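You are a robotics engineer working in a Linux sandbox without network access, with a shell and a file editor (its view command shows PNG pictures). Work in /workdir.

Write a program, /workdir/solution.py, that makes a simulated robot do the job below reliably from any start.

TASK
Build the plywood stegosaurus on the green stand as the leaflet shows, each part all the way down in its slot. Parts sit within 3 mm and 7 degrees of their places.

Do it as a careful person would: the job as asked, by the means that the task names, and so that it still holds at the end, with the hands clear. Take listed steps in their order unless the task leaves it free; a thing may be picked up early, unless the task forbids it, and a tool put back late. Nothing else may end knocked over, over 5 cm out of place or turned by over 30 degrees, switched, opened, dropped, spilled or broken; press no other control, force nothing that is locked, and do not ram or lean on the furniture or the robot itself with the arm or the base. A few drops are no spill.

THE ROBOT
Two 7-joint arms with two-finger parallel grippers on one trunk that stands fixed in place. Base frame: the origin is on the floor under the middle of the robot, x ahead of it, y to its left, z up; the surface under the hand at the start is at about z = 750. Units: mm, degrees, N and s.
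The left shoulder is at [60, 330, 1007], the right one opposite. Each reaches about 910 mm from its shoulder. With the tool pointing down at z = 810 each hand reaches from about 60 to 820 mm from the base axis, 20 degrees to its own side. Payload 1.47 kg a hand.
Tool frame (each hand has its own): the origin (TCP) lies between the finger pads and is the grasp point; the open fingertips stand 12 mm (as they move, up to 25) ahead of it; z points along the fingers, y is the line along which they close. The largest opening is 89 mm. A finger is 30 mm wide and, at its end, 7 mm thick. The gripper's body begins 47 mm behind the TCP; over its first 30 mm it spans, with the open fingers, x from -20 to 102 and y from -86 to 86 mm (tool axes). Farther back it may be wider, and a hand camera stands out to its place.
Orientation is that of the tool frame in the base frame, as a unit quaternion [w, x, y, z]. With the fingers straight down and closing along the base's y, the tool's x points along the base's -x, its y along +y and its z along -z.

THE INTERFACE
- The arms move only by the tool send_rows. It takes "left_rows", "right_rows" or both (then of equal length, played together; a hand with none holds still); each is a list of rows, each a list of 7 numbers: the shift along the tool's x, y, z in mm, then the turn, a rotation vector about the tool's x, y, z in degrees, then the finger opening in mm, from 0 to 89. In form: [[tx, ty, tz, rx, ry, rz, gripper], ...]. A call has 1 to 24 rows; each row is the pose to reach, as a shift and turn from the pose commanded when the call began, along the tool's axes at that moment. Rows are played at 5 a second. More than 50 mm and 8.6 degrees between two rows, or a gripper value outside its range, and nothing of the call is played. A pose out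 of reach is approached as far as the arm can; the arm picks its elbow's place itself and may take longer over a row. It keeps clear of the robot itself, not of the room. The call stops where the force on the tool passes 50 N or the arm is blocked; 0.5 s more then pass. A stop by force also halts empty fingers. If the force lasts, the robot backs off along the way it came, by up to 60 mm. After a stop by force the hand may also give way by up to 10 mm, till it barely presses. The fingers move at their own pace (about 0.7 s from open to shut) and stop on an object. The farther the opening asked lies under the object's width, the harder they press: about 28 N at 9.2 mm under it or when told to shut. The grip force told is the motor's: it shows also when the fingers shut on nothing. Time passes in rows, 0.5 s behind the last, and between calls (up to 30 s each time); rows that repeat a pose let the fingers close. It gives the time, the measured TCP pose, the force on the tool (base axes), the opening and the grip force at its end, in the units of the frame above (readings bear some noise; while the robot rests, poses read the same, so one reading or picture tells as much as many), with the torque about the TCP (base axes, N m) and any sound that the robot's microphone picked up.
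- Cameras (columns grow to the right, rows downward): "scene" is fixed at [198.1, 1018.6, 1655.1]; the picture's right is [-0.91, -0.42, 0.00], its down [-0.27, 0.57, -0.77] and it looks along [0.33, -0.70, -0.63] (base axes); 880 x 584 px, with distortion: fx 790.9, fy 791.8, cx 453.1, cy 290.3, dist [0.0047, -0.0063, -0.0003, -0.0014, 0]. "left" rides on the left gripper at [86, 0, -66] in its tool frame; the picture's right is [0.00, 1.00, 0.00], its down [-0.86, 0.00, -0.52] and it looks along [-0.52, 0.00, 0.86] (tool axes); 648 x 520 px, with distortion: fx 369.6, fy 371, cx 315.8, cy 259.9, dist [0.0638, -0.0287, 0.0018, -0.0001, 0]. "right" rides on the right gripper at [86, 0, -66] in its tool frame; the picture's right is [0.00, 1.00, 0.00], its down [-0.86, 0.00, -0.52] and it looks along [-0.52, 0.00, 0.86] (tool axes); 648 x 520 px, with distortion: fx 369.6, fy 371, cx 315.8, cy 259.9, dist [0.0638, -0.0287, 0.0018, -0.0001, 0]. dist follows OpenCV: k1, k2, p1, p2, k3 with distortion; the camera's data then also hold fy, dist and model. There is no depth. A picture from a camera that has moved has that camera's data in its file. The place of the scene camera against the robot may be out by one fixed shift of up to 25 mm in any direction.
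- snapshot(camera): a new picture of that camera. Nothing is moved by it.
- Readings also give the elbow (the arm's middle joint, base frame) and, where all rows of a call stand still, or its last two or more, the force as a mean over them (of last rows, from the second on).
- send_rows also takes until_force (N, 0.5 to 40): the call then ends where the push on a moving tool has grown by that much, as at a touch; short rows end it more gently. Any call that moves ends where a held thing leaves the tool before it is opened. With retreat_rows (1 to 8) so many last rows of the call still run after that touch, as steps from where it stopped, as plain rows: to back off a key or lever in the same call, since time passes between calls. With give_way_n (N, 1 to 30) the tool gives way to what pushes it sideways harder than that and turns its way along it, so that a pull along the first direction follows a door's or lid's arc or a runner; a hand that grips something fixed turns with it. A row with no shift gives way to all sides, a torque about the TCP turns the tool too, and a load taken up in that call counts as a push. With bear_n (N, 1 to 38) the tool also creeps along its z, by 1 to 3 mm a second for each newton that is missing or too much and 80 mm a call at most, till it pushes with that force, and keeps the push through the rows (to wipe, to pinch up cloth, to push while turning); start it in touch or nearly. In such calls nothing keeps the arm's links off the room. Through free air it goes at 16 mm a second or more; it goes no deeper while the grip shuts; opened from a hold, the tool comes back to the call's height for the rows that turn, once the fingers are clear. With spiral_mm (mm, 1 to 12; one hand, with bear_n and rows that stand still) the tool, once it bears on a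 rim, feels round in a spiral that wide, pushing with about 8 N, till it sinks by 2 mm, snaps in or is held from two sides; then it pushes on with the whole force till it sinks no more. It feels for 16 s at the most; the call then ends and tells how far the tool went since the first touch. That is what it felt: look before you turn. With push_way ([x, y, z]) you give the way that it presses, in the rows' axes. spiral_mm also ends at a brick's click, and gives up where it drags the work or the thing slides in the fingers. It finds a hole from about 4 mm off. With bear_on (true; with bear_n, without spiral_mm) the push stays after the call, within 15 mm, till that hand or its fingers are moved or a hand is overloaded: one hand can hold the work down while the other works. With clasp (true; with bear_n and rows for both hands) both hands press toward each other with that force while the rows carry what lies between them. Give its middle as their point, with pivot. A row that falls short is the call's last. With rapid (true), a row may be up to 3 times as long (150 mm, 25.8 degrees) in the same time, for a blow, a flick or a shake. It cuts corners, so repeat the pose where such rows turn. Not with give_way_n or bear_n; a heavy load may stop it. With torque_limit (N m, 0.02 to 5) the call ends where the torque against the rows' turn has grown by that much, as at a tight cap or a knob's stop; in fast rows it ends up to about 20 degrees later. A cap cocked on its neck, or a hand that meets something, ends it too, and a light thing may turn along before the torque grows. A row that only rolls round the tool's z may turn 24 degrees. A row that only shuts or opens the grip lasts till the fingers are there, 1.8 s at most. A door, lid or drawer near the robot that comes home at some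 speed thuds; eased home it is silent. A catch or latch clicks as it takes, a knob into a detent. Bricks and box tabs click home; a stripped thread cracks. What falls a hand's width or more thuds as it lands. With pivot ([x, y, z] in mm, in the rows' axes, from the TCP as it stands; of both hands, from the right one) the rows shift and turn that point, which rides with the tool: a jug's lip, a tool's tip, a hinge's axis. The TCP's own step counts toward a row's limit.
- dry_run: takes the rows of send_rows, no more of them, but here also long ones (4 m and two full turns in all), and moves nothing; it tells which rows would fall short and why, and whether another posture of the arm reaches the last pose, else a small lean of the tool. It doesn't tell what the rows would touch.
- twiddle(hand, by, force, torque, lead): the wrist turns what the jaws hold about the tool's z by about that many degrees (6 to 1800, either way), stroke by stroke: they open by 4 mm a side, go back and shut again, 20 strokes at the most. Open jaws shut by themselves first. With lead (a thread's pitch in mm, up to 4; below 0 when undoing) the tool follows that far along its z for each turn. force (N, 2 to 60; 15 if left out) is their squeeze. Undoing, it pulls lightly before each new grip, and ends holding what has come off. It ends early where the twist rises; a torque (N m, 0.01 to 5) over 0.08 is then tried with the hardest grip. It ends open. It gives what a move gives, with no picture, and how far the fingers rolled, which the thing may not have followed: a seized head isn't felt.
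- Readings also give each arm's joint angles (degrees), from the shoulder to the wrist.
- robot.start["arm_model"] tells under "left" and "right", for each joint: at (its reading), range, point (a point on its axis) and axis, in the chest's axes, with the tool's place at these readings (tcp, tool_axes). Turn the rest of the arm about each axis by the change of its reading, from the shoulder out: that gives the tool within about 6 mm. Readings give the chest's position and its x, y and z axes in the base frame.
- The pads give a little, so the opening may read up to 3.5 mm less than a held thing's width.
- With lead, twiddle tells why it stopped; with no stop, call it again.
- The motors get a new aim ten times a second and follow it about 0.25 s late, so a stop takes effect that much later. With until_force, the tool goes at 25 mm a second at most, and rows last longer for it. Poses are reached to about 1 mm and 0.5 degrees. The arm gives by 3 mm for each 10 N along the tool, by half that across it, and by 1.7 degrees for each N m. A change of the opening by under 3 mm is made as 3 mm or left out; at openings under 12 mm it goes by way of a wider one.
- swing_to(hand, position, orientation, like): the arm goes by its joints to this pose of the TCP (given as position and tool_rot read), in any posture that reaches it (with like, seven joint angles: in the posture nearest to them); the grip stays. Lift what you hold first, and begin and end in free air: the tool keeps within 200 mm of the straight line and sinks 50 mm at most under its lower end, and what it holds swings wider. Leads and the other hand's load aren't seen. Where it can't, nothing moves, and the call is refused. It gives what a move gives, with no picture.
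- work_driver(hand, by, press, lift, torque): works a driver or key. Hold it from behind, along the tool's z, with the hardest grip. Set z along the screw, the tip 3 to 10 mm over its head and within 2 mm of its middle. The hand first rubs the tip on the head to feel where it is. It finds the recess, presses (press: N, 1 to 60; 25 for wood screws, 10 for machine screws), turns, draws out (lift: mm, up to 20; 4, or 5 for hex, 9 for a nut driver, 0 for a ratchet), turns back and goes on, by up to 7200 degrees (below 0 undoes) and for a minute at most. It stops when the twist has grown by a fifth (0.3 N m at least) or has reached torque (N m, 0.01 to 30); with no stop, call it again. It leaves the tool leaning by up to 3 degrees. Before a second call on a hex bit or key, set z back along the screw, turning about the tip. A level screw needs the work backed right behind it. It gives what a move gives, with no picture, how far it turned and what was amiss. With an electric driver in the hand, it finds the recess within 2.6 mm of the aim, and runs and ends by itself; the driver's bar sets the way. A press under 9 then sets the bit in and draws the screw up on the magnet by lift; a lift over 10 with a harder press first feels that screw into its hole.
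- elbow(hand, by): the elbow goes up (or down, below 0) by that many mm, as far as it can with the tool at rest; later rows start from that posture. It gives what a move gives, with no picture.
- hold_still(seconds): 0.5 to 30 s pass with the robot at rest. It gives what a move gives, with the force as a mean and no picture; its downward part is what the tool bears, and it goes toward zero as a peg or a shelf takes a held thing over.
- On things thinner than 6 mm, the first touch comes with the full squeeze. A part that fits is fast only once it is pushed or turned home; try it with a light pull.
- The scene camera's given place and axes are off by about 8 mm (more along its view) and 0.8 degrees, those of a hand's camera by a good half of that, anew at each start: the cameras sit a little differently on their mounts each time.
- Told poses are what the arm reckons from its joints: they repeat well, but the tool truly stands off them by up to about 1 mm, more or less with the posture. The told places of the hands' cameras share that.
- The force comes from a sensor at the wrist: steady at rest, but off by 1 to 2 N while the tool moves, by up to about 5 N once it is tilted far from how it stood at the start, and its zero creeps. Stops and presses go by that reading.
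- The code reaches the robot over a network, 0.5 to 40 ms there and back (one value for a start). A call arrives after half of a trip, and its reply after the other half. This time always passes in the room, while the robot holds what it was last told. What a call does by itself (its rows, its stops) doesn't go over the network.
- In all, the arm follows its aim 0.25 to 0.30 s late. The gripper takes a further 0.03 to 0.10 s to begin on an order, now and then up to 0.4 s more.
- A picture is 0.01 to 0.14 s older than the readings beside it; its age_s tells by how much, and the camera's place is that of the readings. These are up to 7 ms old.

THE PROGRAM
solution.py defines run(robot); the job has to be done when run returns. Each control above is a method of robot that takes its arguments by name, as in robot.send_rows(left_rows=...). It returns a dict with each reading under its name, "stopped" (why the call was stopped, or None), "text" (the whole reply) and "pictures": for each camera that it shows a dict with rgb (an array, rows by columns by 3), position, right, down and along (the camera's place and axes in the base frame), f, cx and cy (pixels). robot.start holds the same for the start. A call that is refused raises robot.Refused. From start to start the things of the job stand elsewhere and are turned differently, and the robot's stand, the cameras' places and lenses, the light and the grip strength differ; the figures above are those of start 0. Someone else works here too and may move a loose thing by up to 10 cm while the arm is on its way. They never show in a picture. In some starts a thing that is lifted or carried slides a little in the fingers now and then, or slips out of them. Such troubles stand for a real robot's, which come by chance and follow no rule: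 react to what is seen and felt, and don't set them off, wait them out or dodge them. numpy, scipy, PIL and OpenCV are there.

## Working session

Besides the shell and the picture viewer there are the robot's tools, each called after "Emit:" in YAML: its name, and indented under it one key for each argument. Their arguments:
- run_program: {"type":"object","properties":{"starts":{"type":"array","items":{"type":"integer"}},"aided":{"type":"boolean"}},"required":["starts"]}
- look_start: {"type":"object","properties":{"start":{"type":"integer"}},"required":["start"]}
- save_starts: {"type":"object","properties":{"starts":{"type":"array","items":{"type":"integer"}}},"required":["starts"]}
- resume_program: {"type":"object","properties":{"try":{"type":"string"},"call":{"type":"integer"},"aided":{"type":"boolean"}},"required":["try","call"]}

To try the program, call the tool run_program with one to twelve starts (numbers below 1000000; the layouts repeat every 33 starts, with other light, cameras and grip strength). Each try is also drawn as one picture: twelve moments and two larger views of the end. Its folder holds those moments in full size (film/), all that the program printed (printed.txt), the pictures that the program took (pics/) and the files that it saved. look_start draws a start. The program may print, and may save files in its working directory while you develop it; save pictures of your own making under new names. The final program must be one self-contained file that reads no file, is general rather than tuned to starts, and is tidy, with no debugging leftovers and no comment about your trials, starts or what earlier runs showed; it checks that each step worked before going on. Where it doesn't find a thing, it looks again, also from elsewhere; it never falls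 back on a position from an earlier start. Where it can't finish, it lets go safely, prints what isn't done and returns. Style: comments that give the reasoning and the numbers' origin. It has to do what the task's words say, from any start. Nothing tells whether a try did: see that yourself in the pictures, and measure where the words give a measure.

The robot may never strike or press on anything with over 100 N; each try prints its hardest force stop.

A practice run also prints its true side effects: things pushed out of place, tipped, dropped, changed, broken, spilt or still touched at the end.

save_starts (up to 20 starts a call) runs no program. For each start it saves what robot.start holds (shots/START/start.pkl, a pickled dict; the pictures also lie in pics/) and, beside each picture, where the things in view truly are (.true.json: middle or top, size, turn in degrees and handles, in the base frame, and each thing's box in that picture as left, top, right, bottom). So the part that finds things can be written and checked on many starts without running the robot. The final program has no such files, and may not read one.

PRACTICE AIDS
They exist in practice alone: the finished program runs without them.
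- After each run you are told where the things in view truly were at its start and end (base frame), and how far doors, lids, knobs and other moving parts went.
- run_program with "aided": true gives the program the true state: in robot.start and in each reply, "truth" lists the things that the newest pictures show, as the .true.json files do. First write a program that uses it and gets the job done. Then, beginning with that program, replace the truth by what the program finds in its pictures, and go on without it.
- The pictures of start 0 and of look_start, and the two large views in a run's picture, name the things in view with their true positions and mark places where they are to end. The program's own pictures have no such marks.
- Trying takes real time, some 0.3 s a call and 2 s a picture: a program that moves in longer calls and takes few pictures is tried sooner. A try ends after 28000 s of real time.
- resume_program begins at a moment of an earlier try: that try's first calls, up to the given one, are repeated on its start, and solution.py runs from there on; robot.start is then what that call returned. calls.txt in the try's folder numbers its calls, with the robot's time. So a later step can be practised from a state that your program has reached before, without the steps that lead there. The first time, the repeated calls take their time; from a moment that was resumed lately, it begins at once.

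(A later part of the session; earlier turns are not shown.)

```bash
cd /workdir && cat src/65_grasping.py src/70_handling.py
```

```text
# ----------------------------------------------------------------------------------------------
# Choosing grips. A part goes into the model held by its faces, from above. One that can't be taken
# like that, as it lies flat, is taken by its rim and handed to the other hand.
# ----------------------------------------------------------------------------------------------

UP = np.array([0.0, 0.0, 1.0])
# The fingers open by this much more than a part's width: to come down round it, and to let go.
WAY_IN, WAY_OUT = 15.0, 9.0
PAD = np.mgrid[-14:15:2, 0:1, -29:0:2].reshape(3, -1).T  # the end of a pad, 4 mm^2 a point
STEEP = 0.45  # the hand has to point downward by at least this sine
TILTS = (0, 10, -10, 20, -20, 30, -30, 40, -40)


class Grip:
    """A way to hold a part: the fingertips' pose in its frame, its width between them, and a rating."""

    def __init__(self, tips, width, flaws=0.0):
        self.tips, self.width, self.flaws = tips, width, flaws
        self.tool = tips @ shift(z=-finger_lead(width))

    def both_ways(self):
        """With the camera on the one side or on the other."""
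        return [Grip(self.tips @ turn(z=half), self.width, self.flaws) for half in (180, 0)]


def thickness(part):
    return np.ptp(part.corners[:, 1])


def pad_area(part, tips):
    return 4 * part.slabs[0].covers(carry(tips, PAD)[:, [0, 2]]).sum()


def top_grips(part, tilt):
    """Grips on the faces from above, with the hand tilted so far in the part's plane; best first.

    What counts is the area under the pads, and that they are near the middle. The spots beside the
    middle are for ribs and rings, whose tops end up only 3 to 7 mm above the backbone's.
    """
    outline, grips = part.slabs[0].outline, []
    top = outline[np.abs(outline[:, 0]) < 40, 1].max()
    for x, depth in itertools.product((0, 10, -10, 20.5, -20.5, 23, -23, 26, -26), range(8, 33, 2)):
        tips = shift(x, 0, top - depth) @ turn(y=tilt) @ DOWN
        area = pad_area(part, tips)
        if area > 90:
            grips.append((min(area, 550) - 8 * abs(x) - 2 * depth, Grip(tips, thickness(part))))
    return [grip for _, grip in sorted(grips, key=lambda rated: -rated[0])]


def face_grips(part):
    """Grips on the faces from all round, for a part that leans on something."""
    rim = part.slabs[0].lifted(part.slabs[0].rim(2), [0])
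    for angle in range(0, 360, 15):
        frame = turn(y=angle) @ DOWN
        across, _, along = carry(inverse(frame), rim).T
        for x, depth in itertools.product(np.arange(across.min(), across.max(), 8), (18, 12)):
            tips = frame @ shift(x, 0, along[np.abs(across - x) < 15].min(initial=999) + depth)
            if pad_area(part, tips) > 110:
                yield Grip(tips, thickness(part))


def pinch(rim):
    """What closing pads meet of these rim points (fingertips' frame): from and to along y, and askew.

    None if it would squirt out: where the two touches aren't opposite within 12 degrees, or where
    the rim runs on outward past a pad's edge.
    """
    inside, beside = (rim[(np.abs(rim[:, 0]) < 15 + more) & (rim[:, 2] < more - 0.5)] for more in (0, 2))
    if not len(inside):
        return None
    low, high = inside[:, 1].min(), inside[:, 1].max()
    first, second = inside[inside[:, 1] < low + 0.4, 0], inside[inside[:, 1] > high - 0.4, 0]
    skew = max(first.min() - second.max(), second.min() - first.max())
    steady = skew < 0.2 * (high - low) and np.ptp(beside[:, 1]) < high - low + 1.2
    return (low, high, max(skew, -4) / (high - low)) if steady and 12 < high - low < WIDE_OPEN - WAY_IN else None


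def rim_grips(part):
    """Grips across the rim from the part's upper face, the fingertips level with its lower one."""
    rim = part.slabs[0].lifted(part.slabs[0].rim(1), [0])
    facing = turn(x=90 * np.sign(part.pose[2, 1]))
    for tilt, angle in itertools.product((0, 15, -15, 30, -30), range(0, 180, 15)):
        frame = facing @ turn(z=angle)
        across = carry(inverse(frame), rim)[:, 0]
        depth = thickness(part) / 2 - 0.3 - 15 * abs(np.sin(np.radians(tilt)))
        for x in np.arange(max(across.min(), -110) - 12, min(across.max(), 110) + 12, 3):
            tips = frame @ shift(x, 0, depth) @ turn(y=tilt)
            span = pinch(carry(inverse(tips), rim))
            if span:
                low, high, askew = span
                yield Grip(tips @ shift(y=(low + high) / 2), high - low, 2 + abs(tilt) / 5 + 10 * askew)


def way_out(tool):
    """The steepest way along which open fingers slide off what lies between them."""
    return unit(UP - tool[2, 1] * tool[:3, 1])


def leaned(arm, part, lean):
    """The part's pose if it leans by so many degrees toward the arm, about its foot."""
    toward = np.sign(carry(inverse(part.pose), arm.chain.shoulder)[1])
    return part.pose @ turn(x=-toward * lean)


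def coming_in(arm, part, grip, lean):
    """Where the open hand comes down: leaning, but with the part midway between its pads."""
    taken, pad = leaned(arm, part, lean) @ grip.tips, (0, 0, -10)
    return shift(*(carry(part.pose @ grip.tips, pad) - carry(taken, pad))) @ taken @ inverse(grip.tips) @ grip.tool


def gets_at(space, tool, width, room):
    """Whether the open hand has this much room all the way down to this pose."""
    if tool[2, 2] > -STEEP or any(np.less(distance(tool, old), (6, 12)).all() for old in space.arm.tried):
        return False
    space, way = space.opened(width + WAY_IN), way_out(tool)
    return all(space.to_things(shift(*(way * back)) @ tool, 5) > room for back in (0, 12, 30, 55))


def reaches(arm, *poses):
    """Whether the arm can go straight through these poses."""
    joints = arm.chain.solve(poses[0])
    for a, b in zip(poses, poses[1:]):
        for pose in between(a, b, 100, 25):
            joints = None if joints is None else arm.chain.solve(pose, joints)
    return joints is not None


def rise_over(part, grip):
    """How far the fingers have to go out to be 12 mm clear of the part."""
    tips = carry(part.pose @ grip.tips, [(-15, 0, 0), (15, 0, 0)])
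    way = way_out(part.pose @ grip.tool)
    return (carry(part.pose, part.corners) @ way).max() - (tips @ way).min() + 12


def can_lift(arm, tool, rise):
    lifted = shift(*((rise + 4) * way_out(tool))) @ tool
    return reaches(arm, tool, lifted, raised(arm, lifted, 120))


def can_lower(arm, tool):
    return reaches(arm, tool, shift(z=120) @ tool)


def ways_round(part, pose, seat):
    """All but the backbone and the skull fit either way round; the lesser turn comes first."""
    return sorted((seat, seat @ turn(z=180)) if part.name in HALF_OUTLINES else (seat,),
                  key=lambda put: distance(pose, put)[1])


def seat_space(bench, arm, part, seat):
    """The space for the hand as it lets go of the part in its seat."""
    others = [body for body in bench.obstacles if body is not part]
    return Space(arm, others).around(seat[:3, 3]).opened(thickness(part) + WAY_OUT)


def seat_grips(bench, arm, part, seat):
    """For each tilt, lists of the grips with which this arm could set the part in, with their room.

    There is a list for each way round of the part and of the hand. They are worked out on demand.
    """
    space = seat_space(bench, arm, part, seat)

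    @functools.cache
    def lists(tilt):
        grips, found = [grip.both_ways() for grip in top_grips(part, tilt)], []
        for put, side in itertools.product(ways_round(part, part.pose, seat), (0, 1)):
            rooms = [(both[side], space.to_things(put @ both[side].tool, 5)) for both in grips]
            rooms = [(grip, room) for grip, room in rooms if room > 1]
            if rooms and can_lower(arm, put @ rooms[0][0].tool):
                found.append(rooms)
        return found
    return lists


def direct_grip(bench, arm, part, seat):
    """A grip that suits both where the part is and its seat, with the lean that it takes; or None.

    The upright hand reaches 715 mm. Farther off it tilts in the part's plane, which the part
    doesn't notice, and only if that won't do does it make the part lean.
    """
    here, lists = Space(arm, bench.obstacles).around(part.middle), seat_grips(bench, arm, part, seat)
    far = np.hypot(*(part.middle - arm.chain.shoulder)[:2]) > 660
    slants = sorted(itertools.product(range(0, 11 if far else 1, 2), TILTS), key=lambda s: 12 * s[0] + abs(s[1]))
    for least, (lean, tilt) in itertools.product((2.5, 1.0), slants):
        if (part.pose @ turn(y=tilt))[2, 2] < STEEP:
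            continue
        for rooms in lists(tilt):
            tools = ((grip, coming_in(arm, part, grip, lean)) for grip, room in rooms if room > least)
            clear = ((grip, tool) for grip, tool in tools if gets_at(here, tool, grip.width, least))
            for grip, tool in itertools.islice(clear, 1):
                if can_lift(arm, tool, rise_over(part, grip)):
                    return grip, lean
    return None


class Takers:
    """The grips with which an arm could take a part out of the other hand and set it in."""

    def __init__(self, bench, arm, part, seat):
        lists = seat_grips(bench, arm, part, seat)
        rated = [(rank + abs(tilt) / 2, grip) for tilt in (0, 20, -20, 40, -40) for rooms in lists(tilt)
                 for rank, (grip, room) in enumerate(rooms) if room > 2 and pad_area(part, grip.tips) > 90]
        self.grips = [grip for _, grip in sorted(rated, key=lambda each: each[0])]
        self.backs = np.array([inverse(grip.tool) for grip in self.grips]).reshape(-1, 4, 4)
        self.boxes = hand_boxes(thickness(part) + WAY_IN)

    def beside(self, tool, width):
        """Those that leave 3 mm to a hand that holds the part at this pose, and to it as it opens."""
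        dots = np.vstack([hand_dots(round(gap)) for gap in (width, width + WAY_OUT)])
        fingers, hand = (carry(tool, dots[dots[:, 2] > back]) for back in (5, -150))
        # A quick sieve first: are the holding fingertips in the way of the taking ones?
        seen = np.abs(self.backs[:, :3, :3] @ fingers[::3].T + self.backs[:, :3, 3:] + [[0], [0], [50]])
        free = ~(seen < [[18], [self.boxes[4, 3] + 3], [self.boxes[4, 5] + 53]]).all(1).any(1)
        across = self.backs[:, 2, :3] @ tool[:3, 2] < 0.5
        for number in np.flatnonzero(free & across)[:30]:
            if box_distance(self.boxes, carry(self.backs[number], hand)) > 3:
                yield self.grips[number]


def first_grip(bench, arm, part, seat):
    """Any grip that gets the part up, if possible one that leaves room for the other hand; or None."""
    others = [body for body in bench.obstacles if body is not part]
    here, beside = (Space(arm, things).around(part.middle) for things in (bench.obstacles, others))
    takers, fallback = Takers(bench, arm.other, part, seat), None
    middle = part.slabs[0].lifted(part.slabs[0].grid(3), [0]).mean(0)
    grips = sorted(itertools.chain(face_grips(part), rim_grips(part)),
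                   key=lambda grip: np.linalg.norm(grip.tips[:3, 3] - middle) + 8 * grip.flaws)
    for room, grip in ((room, grip) for room in (2.5, 1.0) for both in grips for grip in both.both_ways()):
        # The fingertips may come down to what the part lies on, so the room is measured higher up.
        tool = part.pose @ grip.tool
        high = shift(*(way_out(tool) * (room + 0.5))) @ tool
        if gets_at(here, high, grip.width, room) and beside.opened(grip.width + 1).to_things(high, 5) > 0.7:
            useful = next(takers.beside(grip.tool, grip.width), None)
            if (useful or not fallback) and can_lift(arm, tool, rise_over(part, grip)):
                if useful:
                    return grip, 0
                fallback = grip, 0
    return fallback


# ----------------------------------------------------------------------------------------------
# Taking a part, handing it over and laying it down
# ----------------------------------------------------------------------------------------------

# How far a part may be off (mm along, degrees about its x, y and z) ...
IN_RACK = (3, 0.3, 0.1, 2, 0.1, 0.5)  # in a groove
IN_HAND = (3, 0.5, 3, 0.4, 3, 0.4)  # between the pads, by its faces
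BY_RIM = (3, 2, 3, 5, 5, 5)  # between the pads, by its rim
IN_SLOT = (0.5, 0.5, 0.5, 1, 1, 1)  # in the model, since it was last seen
JUST_SET = (1, 1, 4, 2, 3, 2)  # in the model, when it is first seen there
STAND_OFF = 95.0  # from here on the hands may come closer to each other than on the way


def face_on(arm, pose, aways, elevations, slants):
    """Choices of view onto the face of an upright part, from the arm's own side first."""
    toward = np.sign(carry(inverse(pose), arm.chain.shoulder)[1])
    choices = [(abs(slant) / 20 + 2 * (side < 0) + high + far,
                (away, heading(pose) + 90 * toward * side + slant, elevation, 180))
               for far, away in enumerate(aways) for high, elevation in enumerate(elevations)
               for side in (1, -1) for size in slants for slant in {size, -size}]
    return [choice for _, choice in sorted(choices)]


def sight(bench, arm, part):
    """Make sure of a part that should stand in a rack or in the model."""
    root = part.lineage()[-1]
    upper = part.dots[part.dots[:, 2] > 0.4 * part.corners[:, 2].max()][::5]
    view = bench.look_at(arm, carry(part.pose, upper), face_on(arm, part.pose, (230, 290), (48, 58, 68), (0, 25, 50)))
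    if not bench.check(root, view):
        raise Failed(f"the {root.name} had to be found anew")
    leeway = JUST_SET if root is bench.stand else IN_RACK
    fit = Fit([view], bench.family(root), bench.things, {root: on_table(1, 0.3), part: leeway})
    if fit.matched(part) < 0.3:
        fit.undo()
        bench.lose(part)
        raise Failed(f"the {part.name} isn't where it should be")


def take(bench, part, seat):
    """Pick a part up from wherever it is; the arm that then holds it."""
    arms = bench.nearest_arms(part.middle)
    if part.parent is None:
        search(bench, part)
    else:
        sight(bench, arms[0], part)
    for planner, arm in itertools.product((direct_grip, first_grip), bench.nearest_arms(part.middle)):
        plan = planner(bench, arm, part, seat)
        if plan:
            pick(bench, arm, part, *plan)
            return arm
    for arm in arms:
        arm.tried = []
    raise Failed(f"there is no way to grip the {part.name}")


def pick(bench, arm, part, grip, lean):
    root, tool = part.lineage()[-1], coming_in(arm, part, grip, lean)
    way, space = way_out(tool), Space(arm, bench.obstacles).opened(WIDE_OPEN)
    rise = rise_over(part, grip)
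    while space.to_things(shift(*(way * rise)) @ tool) < 8 and can_lift(arm, tool, rise + 5):
        rise += 5
    above = shift(*(way * rise))

    # A last look from just above: nothing may have been shifted while the hand was on its way.
    arm.tried.append(tool)
    bench.go(arm, above @ tool)
    arm.set_fingers(WIDE_OPEN)
    if root is part:
        recheck(bench, part, arm.look())
    elif not bench.check(root, arm.look(), slack=3):
        raise Failed(f"the {root.name} had to be found anew")
    tool, taken = coming_in(arm, part, grip, lean), leaned(arm, part, lean) @ grip.tool

    arm.set_fingers(grip.width + WAY_IN)
    arm.move(shift(*(way * (rise - 8))) @ tool, until_force=8)
    if feel_to(arm, tool, (5, 7)) < 2.5:
        arm.move(*[taken] * (lean > 0), speed=40)
        arm.set_fingers(0)
    if abs(arm.gap - grip.width) > 3 + 0.15 * grip.width:
        arm.set_fingers(grip.width + WAY_IN)
        arm.move(above @ tool, speed=100)
        bench.lose(part)
        raise Failed(f"the fingers missed the {part.name}")

    # The backbone has no play in its holder, which a lean tips up: both are drawn in, by 40 mm at
    # the most, till they stand upright within reach.
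    if root is bench.racks["holder"] and lean > 2:
        upright = part.pose @ grip.tool
        inward = unit((upright[:3, 2] - tool[:3, 2]) * (1, 1, 0))
        drawn = next((mm for mm in range(10, 40, 5) if can_lift(arm, shift(*(mm * inward)) @ upright, 40)), 40)
        root.local = shift(*(drawn * inward)) @ root.local
        taken = part.pose @ grip.tool
        arm.move(taken, speed=20)
    bench.lose(part)
    arm.hold(part, grip.tool)
    arm.move(shift(*(15 * (UP if root is part else way_out(taken)))) @ taken, speed=40)


def feel_to(arm, goal, forces):
    """Creep to the goal, trying with each of these forces in turn; how many mm short it stays."""
    for force in forces:
        if arm.move(goal, speed=25, until_force=force):
            break
    return distance(arm.pose, goal)[0]


def fit_held(arm, views, scene, bodies=(), free=()):
    """Fit the held part in the hand, along with other things; the share of it that matches.

    If it has slid in the fingers, the fit is begun from other places in its own plane too.
    """
    part = arm.held
    leeway = IN_HAND if abs(part.local[1, 1]) > 0.9 else BY_RIM
    part.parent = next((view.tool for view in views if view.mount is arm.mount), arm.tool)
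    free = {**dict(free), **{view.tool: VIEW_LEEWAY for view in views}, part: leeway}
    fit = Fit(views, [*bodies, part], scene, free, (10, 6, 3, 2))
    if fit.matched(part) < 0.55:
        best, pad = (fit.matched(part) + 0.1, part.local), shift(*carry(inverse(fit.before[-1]), (0, 0, 15)))
        for x, z, angle in itertools.product((0, 7, -7), (0, -7, -14), (0, 14, -14, 28, -28)):
            part.local = fit.before[-1] @ pad @ shift(x, 0, z) @ turn(y=angle) @ inverse(pad)
            trial = Fit(views, [part], scene, {part: 2 * np.array(leeway)}, (9, 5, 2), spacing=5)
            best = max(best, (trial.matched(part), part.local), key=lambda result: result[0])
        part.local = best[1]
        fit = Fit(views, [*bodies, part], scene, free, (4, 2))
    share = fit.matched(part)
    part.parent = arm.tool
    return share


def meetings(bench, giver, grip):
    """Poses of the held part in which both hands get at it with ease, pointing down and at each other."""
    part, arms = giver.held, (giver, giver.other)
    first, second = inverse(part.local)[:3, 2], grip.tool[:3, 2]
    across = unit(first - second) * np.sign(giver.chain.shoulder[1])
    down = unit(np.cross(np.cross(across, first + second + 0.05 * grip.tool[:3, 0]), across))
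    level = inverse(from_axes(grip.tips[:3, 3], [np.cross(across, down), -across, -down]))
    spaces = [Space(arm, [body for body in bench.obstacles if body is not part]) for arm in arms]
    # Behind the model first, where there is bare table below.
    for x, roll, yaw, pitch in itertools.product((WORK_X + 130, WORK_X + 60), (0, 20, -20), (0, 25, -25), (-20, -50)):
        pose = shift(x, WORK_Y, TABLE + 270) @ turn(z=yaw) @ turn(y=pitch) @ turn(x=roll) @ level
        tools, links = (pose @ inverse(part.local), pose @ grip.tool), []
        for arm, space, tool in zip(arms, spaces, tools):
            postures = [arm.chain.solve(tool @ shift(z=back)) for back in (-STAND_OFF, 15)]
            if (any(joints is None or arm.chain.ease(joints) < 15 for joints in postures)
                    or np.abs(postures[0] - postures[1]).max() > 60 or space.to_things(tool) < ROOM + 10):
                break
            links.append(link_points(arm.chain, postures[1]))
        if len(links) == 2 and cdist(*links).min() > 2 * LINK_RADIUS + ROOM_BETWEEN_HANDS:
            yield pose


def meet(bench, giver, seat):
    """Bring both hands together for a hand-over; the grip that the other hand is to take."""
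    part, taker = giver.held, giver.other
    grips = Takers(bench, taker, part, seat).beside(inverse(part.local), giver.gap)
    plans = ((grip, pose) for grip in itertools.islice(grips, 10)
             for pose in itertools.islice(meetings(bench, giver, grip), 2))
    for grip, pose in itertools.islice(plans, 6):
        giver.reserved = []
        if travel(giver, lambda: [pose @ inverse(part.local)], bench.obstacles):
            giver.reserve()
            if travel(taker, lambda: [part.pose @ grip.tool @ shift(z=-STAND_OFF)], bench.obstacles):
                return grip
    giver.reserved = []
    lay_down(bench, giver)
    raise Failed(f"the {part.name} can't be handed over as it is held")


def hand_over(bench, giver, seat):
    """The other hand takes the part with a grip that suits its seat; that arm."""
    part, taker = giver.held, giver.other
    bench.go(taker, resting_pose(taker))
    taker.set_fingers(thickness(part) + 2 * WAY_IN)
    giver.move(raised(giver, giver.pose, max(CROSSING - giver.pose[2, 3], 0)))
    fit_held(giver, [giver.look()], bench.things)
    grip = meet(bench, giver, seat)
    for back in (45, 30):
        taker.move(part.pose @ grip.tool @ shift(z=-back), speed=80, until_force=8)
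        fit_held(giver, [giver.look(), taker.look()], bench.things)
    taker.set_fingers(grip.width + WAY_IN)
    if feel_to(taker, part.pose @ grip.tool, (5,)) < 2.5:
        taker.set_fingers(0)
    if abs(taker.gap - grip.width) > 3:
        taker.set_fingers(grip.width + WAY_IN)
        taker.move(part.pose @ grip.tool @ shift(z=-STAND_OFF), speed=100)
        raise Failed(f"the {taker.side} hand missed the {part.name}")
    taker.hold(giver.let_go(), grip.tool)
    giver.set_fingers(min(giver.gap + WAY_OUT, WIDE_OPEN))
    giver.move(giver.pose @ shift(z=-15), speed=40)
    giver.move(giver.pose @ shift(z=15 - STAND_OFF))
    giver.reserved = []
    taker.reserve()
    travel(giver, lambda: [resting_pose(giver)], bench.obstacles)
    taker.reserved = []
    return taker


def lay_down(bench, arm):
    """Put the held part on the bare table, as flat as the grip allows."""
    part, space = arm.held, Space(arm, bench.obstacles)
    slant = 45 if abs(part.local[1, 1]) > 0.9 else 0
    spots = itertools.product(range(360, 700, 40), range(-360, 480, 40))
    for (x, y), yaw in itertools.product(sorted(spots, key=lambda spot: np.hypot(*(arm.pose[:2, 3] - spot))),
                                         (180, 90, -90)):
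        tool = turn(z=yaw) @ DOWN @ turn(x=slant)
        tool = shift(x, y, TABLE + 1 - carry(tool, space.corners)[:, 2].min()) @ tool
        above = shift(z=25) @ tool
        if (space.hand_distance(tool, space.dots) > 45 and can_lower(arm, tool)
                and travel(arm, lambda: [above], bench.obstacles)):
            feel_to(arm, tool, (4,))
            arm.let_go()
            arm.set_fingers(min(arm.gap + 2 * WAY_IN, WIDE_OPEN))
            arm.move(arm.pose @ shift(z=-40), shift(z=40) @ arm.pose @ shift(z=-40), speed=80)
            return
    raise Failed(f"there is no room to lay the {part.name} down")
```

Emit:
run_program:
  starts: [4,5,7,8,9,10,11,12,13,14]

```text
start 4: the program ran to its end; ended at 2823 s after 1947 calls; force stops 0; side effects: none; picture: runs/020_start4/film.png
truly, at the start (base frame, mm): model stand middle [610.0, 17.0, 760.0], turned -99.0 degrees; hind leg frame middle [744.0, 476.0, 815.0], turned 1.0 degrees; foreleg frame middle [746.0, 396.0, 808.0], turned 1.0 degrees; short rib middle [562.0, 353.0, 787.0], turned 1.0 degrees; small back plate middle [589.0, -240.0, 779.0], turned -76.0 degrees; small back plate middle [657.0, -305.0, 779.0], turned -76.0 degrees; plain rib middle [652.0, 474.0, 790.0], turned 1.0 degrees; long rib middle [745.0, 436.0, 796.0], turned 1.0 degrees; large back plate middle [609.0, -318.0, 784.0], turned -76.0 degrees; large back plate middle [686.0, -215.0, 784.0], turned -76.0 degrees; plain rib middle [746.0, 356.0, 790.0], turned 1.0 degrees; short rib middle [653.0, 434.0, 787.0], turned 1.0 degrees; small back plate middle [637.0, -228.0, 779.0], turned -76.0 degrees; small back plate middle [706.0, -293.0, 779.0], turned -76.0 degrees; wide bone ring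 middle [562.0, 393.0, 777.0], turned 1.0 degrees; wide bone ring middle [654.0, 355.0, 777.0], turned 1.0 degrees
truly, at the end (base frame, mm): model stand middle [456.0, 39.0, 760.0], turned -91.0 degrees; hind leg frame middle [457.0, 123.0, 817.0], turned -1.0 degrees; foreleg frame middle [455.0, -45.0, 810.0], turned -1.0 degrees; short rib middle [455.0, -16.0, 851.0], turned -2.0 degrees; small back plate middle [443.0, 95.0, 886.0], turned -91.0 degrees; small back plate middle [471.0, 95.0, 886.0], turned 90.0 degrees; plain rib middle [457.0, 67.0, 856.0], turned -1.0 degrees; long rib middle [456.0, 39.0, 853.0], turned -1.0 degrees; large back plate middle [443.0, 39.0, 894.0], turned 89.0 degrees; large back plate middle [470.0, 39.0, 894.0], turned -92.0 degrees; plain rib middle [456.0, 11.0, 853.0], turned -1.0 degrees; short rib middle [457.0, 95.0, 859.0], turned 180.0 degrees; small back plate middle [441.0, -16.0, 878.0], turned -91.0 degrees; small back plate middle [469.0, -17.0, 878.0], turned -92.0 degrees; wide bone ring middle [458.0, 155.0, 849.0], turned -1.0 degrees; wide bone ring middle [454.0, -75.0, 829.0], turned -1.0 degrees
The stegosaurus is built.
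given up ['spikes']
real 2682 cpu 499

start 5: the program ran to its end; ended at 1670 s after 1160 calls; force stops 0; side effects: none; picture: runs/020_start5/film.png
truly, at the start (base frame, mm): model stand middle [626.0, 183.0, 760.0], turned 91.0 degrees; hind leg frame middle [744.0, 584.0, 815.0], turned 3.0 degrees; foreleg frame middle [747.0, 504.0, 808.0], turned 3.0 degrees; short rib middle [565.0, 456.0, 787.0], turned 3.0 degrees; small back plate middle [621.0, -131.0, 779.0], turned -81.0 degrees; small back plate middle [683.0, -202.0, 779.0], turned -81.0 degrees; plain rib middle [652.0, 580.0, 790.0], turned 3.0 degrees; long rib middle [745.0, 544.0, 796.0], turned 3.0 degrees; large back plate middle [633.0, -210.0, 784.0], turned -81.0 degrees; large back plate middle [720.0, -115.0, 784.0], turned -81.0 degrees; plain rib middle [749.0, 464.0, 790.0], turned 3.0 degrees; short rib middle [654.0, 540.0, 787.0], turned 3.0 degrees; small back plate middle [670.0, -123.0, 779.0], turned -81.0 degrees; small back plate middle [732.0, -194.0, 779.0], turned -81.0 degrees; wide bone ring middle [563.0, 496.0, 777.0], turned 3.0 degrees; wide bone ring middle [657.0, 460.0, 777.0], turned 3.0 degrees
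truly, at the end (base frame, mm): model stand middle [453.0, 43.0, 760.0], turned -94.0 degrees; hind leg frame middle [458.0, 126.0, 817.0], turned -4.0 degrees; foreleg frame middle [448.0, -41.0, 810.0], turned -4.0 degrees; short rib middle [450.0, -13.0, 851.0], turned -4.0 degrees; small back plate middle [621.0, -131.0, 779.0], turned -81.0 degrees; small back plate middle [683.0, -202.0, 779.0], turned -81.0 degrees; plain rib middle [455.0, 71.0, 856.0], turned -4.0 degrees; long rib middle [453.0, 42.0, 853.0], turned 176.0 degrees; large back plate middle [633.0, -210.0, 784.0], turned -81.0 degrees; large back plate middle [720.0, -115.0, 784.0], turned -81.0 degrees; plain rib middle [451.0, 14.0, 853.0], turned -4.0 degrees; short rib middle [457.0, 98.0, 859.0], turned -3.0 degrees; small back plate middle [670.0, -123.0, 779.0], turned -81.0 degrees; small back plate middle [732.0, -194.0, 779.0], turned -81.0 degrees; wide bone ring middle [379.0, 258.0, 752.0], turned 94.0 degrees; wide bone ring middle [446.0, -72.0, 829.0], turned -4.0 degrees
ERROR RuntimeError('structure and input must have same dimensionality')
real 1665 cpu 288

start 7: the program ran to its end; ended at 684 s after 511 calls; force stops 0; side effects: none; picture: runs/020_start7/film.png
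truly, at the start (base frame, mm): model stand middle [501.0, 81.0, 760.0], turned -60.0 degrees; hind leg frame middle [698.0, 488.0, 815.0], turned 5.0 degrees; foreleg frame middle [704.0, 409.0, 808.0], turned 5.0 degrees; short rib middle [524.0, 354.0, 787.0], turned 5.0 degrees; small back plate middle [572.0, -203.0, 779.0], turned -80.0 degrees; small back plate middle [635.0, -273.0, 779.0], turned -80.0 degrees; plain rib middle [606.0, 481.0, 790.0], turned 5.0 degrees; long rib middle [701.0, 449.0, 796.0], turned 5.0 degrees; large back plate middle [586.0, -282.0, 784.0], turned -80.0 degrees; large back plate middle [671.0, -186.0, 784.0], turned -80.0 degrees; plain rib middle [708.0, 369.0, 790.0], turned 5.0 degrees; short rib middle [609.0, 441.0, 787.0], turned 5.0 degrees; small back plate middle [622.0, -194.0, 779.0], turned -80.0 degrees; small back plate middle [685.0, -264.0, 779.0], turned -80.0 degrees; wide bone ring middle [521.0, 394.0, 777.0], turned 5.0 degrees; wide bone ring middle [616.0, 361.0, 777.0], turned 5.0 degrees
truly, at the end (base frame, mm): model stand middle [414.0, 60.0, 760.0], turned -91.0 degrees; hind leg frame middle [415.0, 141.0, 817.0], turned -1.0 degrees; foreleg frame middle [412.0, -24.0, 810.0], turned -1.0 degrees; short rib middle [524.0, 354.0, 787.0], turned 5.0 degrees; small back plate middle [572.0, -203.0, 779.0], turned -80.0 degrees; small back plate middle [635.0, -273.0, 779.0], turned -80.0 degrees; plain rib middle [606.0, 481.0, 790.0], turned 5.0 degrees; long rib middle [701.0, 450.0, 796.0], turned 5.0 degrees; large back plate middle [586.0, -282.0, 784.0], turned -80.0 degrees; large back plate middle [671.0, -186.0, 784.0], turned -80.0 degrees; plain rib middle [708.0, 369.0, 790.0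], turned 5.0 degrees; short rib middle [609.0, 441.0, 787.0], turned 5.0 degrees; small back plate middle [622.0, -194.0, 779.0], turned -80.0 degrees; small back plate middle [685.0, -264.0, 779.0], turned -80.0 degrees; wide bone ring middle [521.0, 394.0, 777.0], turned 5.0 degrees; wide bone ring middle [616.0, 361.0, 777.0], turned 5.0 degrees
Giving up: the backbone can't be got into its place
Not in place: backbone, long rib, plain rib, plain rib, short rib, short rib, wide ring, wide ring, narrow ring, spikes, spikes, large plate, large plate, small plate, small plate, small plate, small plate, skull
real 776 cpu 98

start 8: the program ran to its end; ended at 1353 s after 913 calls; force stops 0; side effects: none; picture: runs/020_start8/film.png
truly, at the start (base frame, mm): model stand middle [532.0, 19.0, 760.0], turned -105.0 degrees; hind leg frame middle [703.0, 485.0, 815.0], turned 5.0 degrees; foreleg frame middle [710.0, 405.0, 808.0], turned 5.0 degrees; short rib middle [531.0, 348.0, 787.0], turned 5.0 degrees; small back plate middle [587.0, -258.0, 779.0], turned -86.0 degrees; small back plate middle [642.0, -334.0, 779.0], turned -86.0 degrees; plain rib middle [611.0, 476.0, 790.0], turned 5.0 degrees; long rib middle [706.0, 445.0, 796.0], turned 5.0 degrees; large back plate middle [592.0, -337.0, 784.0], turned -86.0 degrees; large back plate middle [686.0, -250.0, 784.0], turned -86.0 degrees; plain rib middle [714.0, 365.0, 790.0], turned 5.0 degrees; short rib middle [615.0, 436.0, 787.0], turned 5.0 degrees; small back plate middle [637.0, -254.0, 779.0], turned -86.0 degrees; small back plate middle [692.0, -330.0, 779.0], turned -86.0 degrees; wide bone ring middle [527.0, 388.0, 777.0], turned 5.0 degrees; wide bone ring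 middle [622.0, 357.0, 777.0], turned 5.0 degrees
truly, at the end (base frame, mm): model stand middle [439.0, 38.0, 760.0], turned -89.0 degrees; short rib middle [860.0, 298.0, 779.0], turned 179.0 degrees; wide bone ring middle [527.0, 388.0, 777.0], turned 5.0 degrees; wide bone ring middle [622.0, 356.0, 777.0], turned 5.0 degrees; narrow bone ring middle [523.0, 427.0, 773.0], turned 5.0 degrees; tail spike fork middle [520.0, 467.0, 782.0], turned 5.0 degrees; tail spike fork middle [619.0, 396.0, 782.0], turned 5.0 degrees; bone rack middle [617.0, 416.0, 758.0], turned -85.0 degrees
Giving up: the short rib can't be got into its place
Not in place: short rib, wide ring, wide ring, narrow ring, spikes, spikes, large plate, large plate, small plate, small plate, small plate, small plate, skull
real 1374 cpu 298

start 9: the program ran to its end; ended at 1200 s after 738 calls; force stops 1, the hardest at 50 N; side effects: dino fore is still touched; picture: runs/020_start9/film.png
truly, at the start (base frame, mm): model stand middle [510.0, 80.0, 760.0], turned 109.0 degrees; hind leg frame middle [698.0, 542.0, 815.0], turned 6.0 degrees; foreleg frame middle [707.0, 463.0, 808.0], turned 6.0 degrees; short rib middle [528.0, 404.0, 787.0], turned 6.0 degrees; small back plate middle [519.0, -172.0, 779.0], turned -107.0 degrees; small back plate middle [545.0, -263.0, 779.0], turned -107.0 degrees; plain rib middle [607.0, 533.0, 790.0], turned 6.0 degrees; long rib middle [703.0, 503.0, 796.0], turned 6.0 degrees; large back plate middle [497.0, -249.0, 784.0], turned -107.0 degrees; large back plate middle [615.0, -201.0, 784.0], turned -107.0 degrees; plain rib middle [711.0, 423.0, 790.0], turned 6.0 degrees; short rib middle [611.0, 493.0, 787.0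], turned 6.0 degrees; small back plate middle [567.0, -186.0, 779.0], turned -107.0 degrees; small back plate middle [592.0, -277.0, 779.0], turned -107.0 degrees; wide bone ring middle [524.0, 444.0, 777.0], turned 6.0 degrees; wide bone ring middle [619.0, 413.0, 777.0], turned 6.0 degrees
truly, at the end (base frame, mm): model stand middle [423.0, 116.0, 760.0], turned -88.0 degrees; hind leg frame middle [420.0, 200.0, 817.0], turned 2.0 degrees; foreleg frame middle [374.0, 379.0, 990.0], turned 180.0 degrees; short rib middle [528.0, 404.0, 787.0], turned 6.0 degrees; small back plate middle [519.0, -172.0, 779.0], turned -107.0 degrees; small back plate middle [545.0, -263.0, 779.0], turned -107.0 degrees; plain rib middle [671.0, 266.0, 783.0], turned 178.0 degrees; long rib middle [373.0, 294.0, 1029.0], turned 180.0 degrees; large back plate middle [497.0, -249.0, 784.0], turned -107.0 degrees; large back plate middle [615.0, -201.0, 784.0], turned -107.0 degrees; plain rib middle [418.0, 67.0, 772.0], turned -178.0 degrees; short rib middle [611.0, 493.0, 787.0], turned 6.0 degrees; small back plate middle [567.0, -186.0, 779.0], turned -107.0 degrees; small back plate middle [592.0, -277.0, 779.0], turned -107.0 degrees; wide bone ring middle [524.0, 444.0, 777.0], turned 6.0 degrees; wide bone ring middle [619.0, 413.0, 777.0], turned 6.0 degrees
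Giving up: there is no room to lay the plain rib down
Not in place: plain rib, short rib, short rib, wide ring, wide ring, narrow ring, spikes, spikes, large plate, large plate, small plate, small plate, small plate, small plate, skull
given up ['plain rib']
real 1319 cpu 278

start 10: the program ran to its end; ended at 510 s after 339 calls; force stops 0; side effects: none; picture: runs/020_start10/film.png
truly, at the start (base frame, mm): model stand middle [546.0, -4.0, 760.0], turned 15.0 degrees; hind leg frame middle [715.0, 466.0, 815.0], turned -1.0 degrees; foreleg frame middle [714.0, 386.0, 808.0], turned -1.0 degrees; short rib middle [529.0, 349.0, 787.0], turned -1.0 degrees; small back plate middle [637.0, -180.0, 779.0], turned -89.0 degrees; small back plate middle [688.0, -259.0, 779.0], turned -89.0 degrees; plain rib middle [623.0, 467.0, 790.0], turned -1.0 degrees; long rib middle [715.0, 426.0, 796.0], turned -1.0 degrees; large back plate middle [638.0, -260.0, 784.0], turned -89.0 degrees; large back plate middle [737.0, -178.0, 784.0], turned -89.0 degrees; plain rib middle [713.0, 346.0, 790.0], turned -1.0 degrees; short rib middle [623.0, 427.0, 787.0], turned -1.0 degrees; small back plate middle [687.0, -179.0, 779.0], turned -89.0 degrees; small back plate middle [738.0, -258.0, 779.0], turned -89.0 degrees; wide bone ring middle [530.0, 389.0, 777.0], turned -1.0 degrees; wide bone ring middle [621.0, 347.0, 777.0], turned -1.0 degrees
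truly, at the end (base frame, mm): model stand middle [429.0, 32.0, 760.0], turned -88.0 degrees; hind leg frame middle [426.0, 116.0, 817.0], turned 2.0 degrees; foreleg frame middle [432.0, -53.0, 810.0], turned -178.0 degrees; short rib middle [529.0, 349.0, 787.0], turned -1.0 degrees; small back plate middle [637.0, -180.0, 779.0], turned -89.0 degrees; small back plate middle [688.0, -259.0, 779.0], turned -89.0 degrees; plain rib middle [623.0, 467.0, 790.0], turned -1.0 degrees; long rib middle [715.0, 428.0, 796.0], turned -1.0 degrees; large back plate middle [638.0, -260.0, 784.0], turned -89.0 degrees; large back plate middle [737.0, -178.0, 784.0], turned -89.0 degrees; plain rib middle [713.0, 346.0, 790.0], turned -1.0 degrees; short rib middle [620.0, 427.0, 787.0], turned -1.0 degrees; small back plate middle [687.0, -179.0, 779.0], turned -89.0 degrees; small back plate middle [738.0, -258.0, 779.0], turned -89.0 degrees; wide bone ring middle [530.0, 389.0, 777.0], turned -1.0 degrees; wide bone ring middle [621.0, 347.0, 777.0], turned -1.0 degrees
Giving up: the backbone can't be got into its place
Not in place: backbone, long rib, plain rib, plain rib, short rib, short rib, wide ring, wide ring, narrow ring, spikes, spikes, large plate, large plate, small plate, small plate, small plate, small plate, skull
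real 493 cpu 98

start 11: the program ran to its end; ended at 576 s after 364 calls; force stops 0; side effects: none; picture: runs/020_start11/film.png
truly, at the start (base frame, mm): model stand middle [580.0, 79.0, 760.0], turned 76.0 degrees; hind leg frame middle [788.0, 515.0, 815.0], turned -9.0 degrees; foreleg frame middle [776.0, 436.0, 808.0], turned -9.0 degrees; short rib middle [588.0, 424.0, 787.0], turned -9.0 degrees; small back plate middle [684.0, -199.0, 779.0], turned -97.0 degrees; small back plate middle [724.0, -284.0, 779.0], turned -97.0 degrees; plain rib middle [697.0, 529.0, 790.0], turned -9.0 degrees; long rib middle [782.0, 476.0, 796.0], turned -9.0 degrees; large back plate middle [674.0, -278.0, 784.0], turned -97.0 degrees; large back plate middle [783.0, -210.0, 784.0], turned -97.0 degrees; plain rib middle [770.0, 397.0, 790.0], turned -9.0 degrees; short rib middle [691.0, 490.0, 787.0], turned -9.0 degrees; small back plate middle [733.0, -205.0, 779.0], turned -97.0 degrees; small back plate middle [774.0, -290.0, 779.0], turned -97.0 degrees; wide bone ring middle [594.0, 464.0, 777.0], turned -9.0 degrees; wide bone ring middle [679.0, 410.0, 777.0], turned -9.0 degrees
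truly, at the end (base frame, mm): model stand middle [412.0, 26.0, 760.0], turned -78.0 degrees; hind leg frame middle [395.0, 109.0, 817.0], turned 12.0 degrees; foreleg frame middle [495.0, 60.0, 752.0], turned 22.0 degrees; short rib middle [588.0, 424.0, 787.0], turned -9.0 degrees; small back plate middle [684.0, -199.0, 779.0], turned -97.0 degrees; small back plate middle [724.0, -284.0, 779.0], turned -97.0 degrees; plain rib middle [697.0, 529.0, 790.0], turned -9.0 degrees; long rib middle [782.0, 476.0, 796.0], turned -9.0 degrees; large back plate middle [674.0, -278.0, 784.0], turned -97.0 degrees; large back plate middle [783.0, -210.0, 784.0], turned -97.0 degrees; plain rib middle [770.0, 397.0, 790.0], turned -9.0 degrees; short rib middle [691.0, 490.0, 787.0], turned -9.0 degrees; small back plate middle [733.0, -205.0, 779.0], turned -97.0 degrees; small back plate middle [774.0, -290.0, 779.0], turned -97.0 degrees; wide bone ring middle [594.0, 464.0, 777.0], turned -9.0 degrees; wide bone ring middle [679.0, 410.0, 777.0], turned -9.0 degrees
Giving up: the foreleg can't be got into its place
Not in place: foreleg, backbone, long rib, plain rib, plain rib, short rib, short rib, wide ring, wide ring, narrow ring, spikes, spikes, large plate, large plate, small plate, small plate, small plate, small plate, skull
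real 477 cpu 73

start 12: the program ran to its end; ended at 971 s after 636 calls; force stops 0; side effects: none; picture: runs/020_start12/film.png
truly, at the start (base frame, mm): model stand middle [530.0, -21.0, 760.0], turned 143.0 degrees; hind leg frame middle [711.0, 477.0, 815.0], turned -5.0 degrees; foreleg frame middle [704.0, 397.0, 808.0], turned -5.0 degrees; short rib middle [517.0, 375.0, 787.0], turned -5.0 degrees; small back plate middle [605.0, -240.0, 779.0], turned -105.0 degrees; small back plate middle [632.0, -331.0, 779.0], turned -105.0 degrees; plain rib middle [620.0, 486.0, 790.0], turned -5.0 degrees; long rib middle [708.0, 437.0, 796.0], turned -5.0 degrees; large back plate middle [584.0, -317.0, 784.0], turned -105.0 degrees; large back plate middle [701.0, -266.0, 784.0], turned -105.0 degrees; plain rib middle [700.0, 358.0, 790.0], turned -5.0 degrees; short rib middle [616.0, 446.0, 787.0], turned -5.0 degrees; small back plate middle [653.0, -253.0, 779.0], turned -105.0 degrees; small back plate middle [680.0, -344.0, 779.0], turned -105.0 degrees; wide bone ring middle [521.0, 414.0, 777.0], turned -5.0 degrees; wide bone ring middle [609.0, 366.0, 777.0], turned -5.0 degrees
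truly, at the end (base frame, mm): model stand middle [439.0, 32.0, 760.0], turned -87.0 degrees; hind leg frame middle [435.0, 119.0, 817.0], turned 3.0 degrees; foreleg frame middle [435.0, -50.0, 820.0], turned 0.0 degrees; short rib middle [426.0, 341.0, 752.0], turned 95.0 degrees; small back plate middle [605.0, -240.0, 779.0], turned -105.0 degrees; small back plate middle [632.0, -331.0, 779.0], turned -105.0 degrees; plain rib middle [435.0, 66.0, 859.0], turned 0.0 degrees; long rib middle [435.0, 37.0, 858.0], turned 0.0 degrees; large back plate middle [584.0, -317.0, 784.0], turned -105.0 degrees; large back plate middle [701.0, -266.0, 784.0], turned -105.0 degrees; plain rib middle [435.0, 9.0, 859.0], turned 0.0 degrees; short rib middle [616.0, 445.0, 787.0], turned -5.0 degrees; small back plate middle [653.0, -253.0, 779.0], turned -105.0 degrees; small back plate middle [680.0, -344.0, 779.0], turned -105.0 degrees; wide bone ring middle [520.0, 414.0, 777.0], turned -5.0 degrees; wide bone ring middle [608.0, 365.0, 777.0], turned -5.0 degrees
Giving up: the short rib can't be got into its place
Not in place: short rib, short rib, wide ring, wide ring, narrow ring, spikes, spikes, large plate, large plate, small plate, small plate, small plate, small plate, skull
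real 1098 cpu 212

start 13: the program ran to its end; ended at 2678 s after 1848 calls; force stops 0; side effects: none; picture: runs/020_start13/film.png
truly, at the start (base frame, mm): model stand middle [487.0, 70.0, 760.0], turned -173.0 degrees; hind leg frame middle [698.0, 473.0, 815.0], turned 1.0 degrees; foreleg frame middle [700.0, 393.0, 808.0], turned 1.0 degrees; short rib middle [517.0, 349.0, 787.0], turned 1.0 degrees; small back plate middle [592.0, -253.0, 779.0], turned -85.0 degrees; small back plate middle [648.0, -329.0, 779.0], turned -85.0 degrees; plain rib middle [606.0, 471.0, 790.0], turned 1.0 degrees; long rib middle [699.0, 433.0, 796.0], turned 1.0 degrees; large back plate middle [599.0, -333.0, 784.0], turned -85.0 degrees; large back plate middle [692.0, -245.0, 784.0], turned -85.0 degrees; plain rib middle [701.0, 353.0, 790.0], turned 1.0 degrees; short rib middle [607.0, 431.0, 787.0], turned 1.0 degrees; small back plate middle [642.0, -249.0, 779.0], turned -85.0 degrees; small back plate middle [698.0, -325.0, 779.0], turned -85.0 degrees; wide bone ring middle [516.0, 389.0, 777.0], turned 1.0 degrees; wide bone ring middle [609.0, 351.0, 777.0], turned 1.0 degrees
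truly, at the end (base frame, mm): model stand middle [437.0, 38.0, 760.0], turned -94.0 degrees; hind leg frame middle [442.0, 121.0, 817.0], turned -4.0 degrees; foreleg frame middle [432.0, -46.0, 810.0], turned -4.0 degrees; short rib middle [434.0, -18.0, 851.0], turned -5.0 degrees; small back plate middle [427.0, 95.0, 886.0], turned -97.0 degrees; small back plate middle [455.0, 92.0, 886.0], turned -97.0 degrees; plain rib middle [439.0, 65.0, 856.0], turned 177.0 degrees; long rib middle [437.0, 38.0, 853.0], turned 176.0 degrees; large back plate middle [424.0, 39.0, 894.0], turned -94.0 degrees; large back plate middle [452.0, 37.0, 894.0], turned -94.0 degrees; plain rib middle [436.0, 10.0, 853.0], turned -4.0 degrees; short rib middle [441.0, 93.0, 859.0], turned -7.0 degrees; small back plate middle [419.0, -17.0, 878.0], turned -94.0 degrees; small back plate middle [448.0, -20.0, 878.0], turned -95.0 degrees; wide bone ring middle [445.0, 153.0, 849.0], turned -4.0 degrees; wide bone ring middle [430.0, -76.0, 829.0], turned -4.0 degrees
The stegosaurus is built.
given up ['spikes', 'skull']
real 2618 cpu 489

start 14: the program ran to its end; ended at 544 s after 418 calls; force stops 0; side effects: none; picture: runs/020_start14/film.png
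truly, at the start (base frame, mm): model stand middle [484.0, 34.0, 760.0], turned 164.0 degrees; hind leg frame middle [692.0, 477.0, 815.0], turned 2.0 degrees; foreleg frame middle [695.0, 397.0, 808.0], turned 2.0 degrees; short rib middle [513.0, 349.0, 787.0], turned 2.0 degrees; small back plate middle [567.0, -202.0, 779.0], turned -106.0 degrees; small back plate middle [593.0, -293.0, 779.0], turned -106.0 degrees; plain rib middle [600.0, 473.0, 790.0], turned 2.0 degrees; long rib middle [694.0, 437.0, 796.0], turned 2.0 degrees; large back plate middle [545.0, -279.0, 784.0], turned -106.0 degrees; large back plate middle [663.0, -230.0, 784.0], turned -106.0 degrees; plain rib middle [697.0, 357.0, 790.0], turned 2.0 degrees; short rib middle [602.0, 433.0, 787.0], turned 2.0 degrees; small back plate middle [615.0, -216.0, 779.0], turned -106.0 degrees; small back plate middle [641.0, -307.0, 779.0], turned -106.0 degrees; wide bone ring middle [512.0, 389.0, 777.0], turned 2.0 degrees; wide bone ring middle [605.0, 353.0, 777.0], turned 2.0 degrees
truly, at the end (base frame, mm): model stand middle [403.0, 62.0, 760.0], turned -88.0 degrees; hind leg frame middle [400.0, 143.0, 817.0], turned 2.0 degrees; foreleg frame middle [408.0, -66.0, 772.0], turned 2.0 degrees; short rib middle [513.0, 349.0, 787.0], turned 2.0 degrees; plain rib middle [600.0, 473.0, 790.0], turned 2.0 degrees; long rib middle [694.0, 437.0, 796.0], turned 2.0 degrees; large back plate middle [545.0, -279.0, 784.0], turned -106.0 degrees; plain rib middle [697.0, 357.0, 790.0], turned 2.0 degrees; short rib middle [602.0, 433.0, 787.0], turned 2.0 degrees; wide bone ring middle [512.0, 389.0, 777.0], turned 2.0 degrees; wide bone ring middle [605.0, 353.0, 777.0], turned 2.0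 degrees; narrow bone ring middle [510.0, 429.0, 773.0], turned 2.0 degrees; tail spike fork middle [508.0, 469.0, 782.0], turned 2.0 degrees; tail spike fork middle [604.0, 393.0, 782.0], turned 2.0 degrees; backbone middle [402.0, 86.0, 844.0], turned -88.0 degrees; skull middle [709.0, -254.0, 767.0], turned 31.0 degrees
Giving up: the backbone can't be got into its place
Not in place: backbone, long rib, plain rib, plain rib, short rib, short rib, wide ring, wide ring, narrow ring, spikes, spikes, large plate, large plate, small plate, small plate, small plate, small plate, skull
real 545 cpu 57
```

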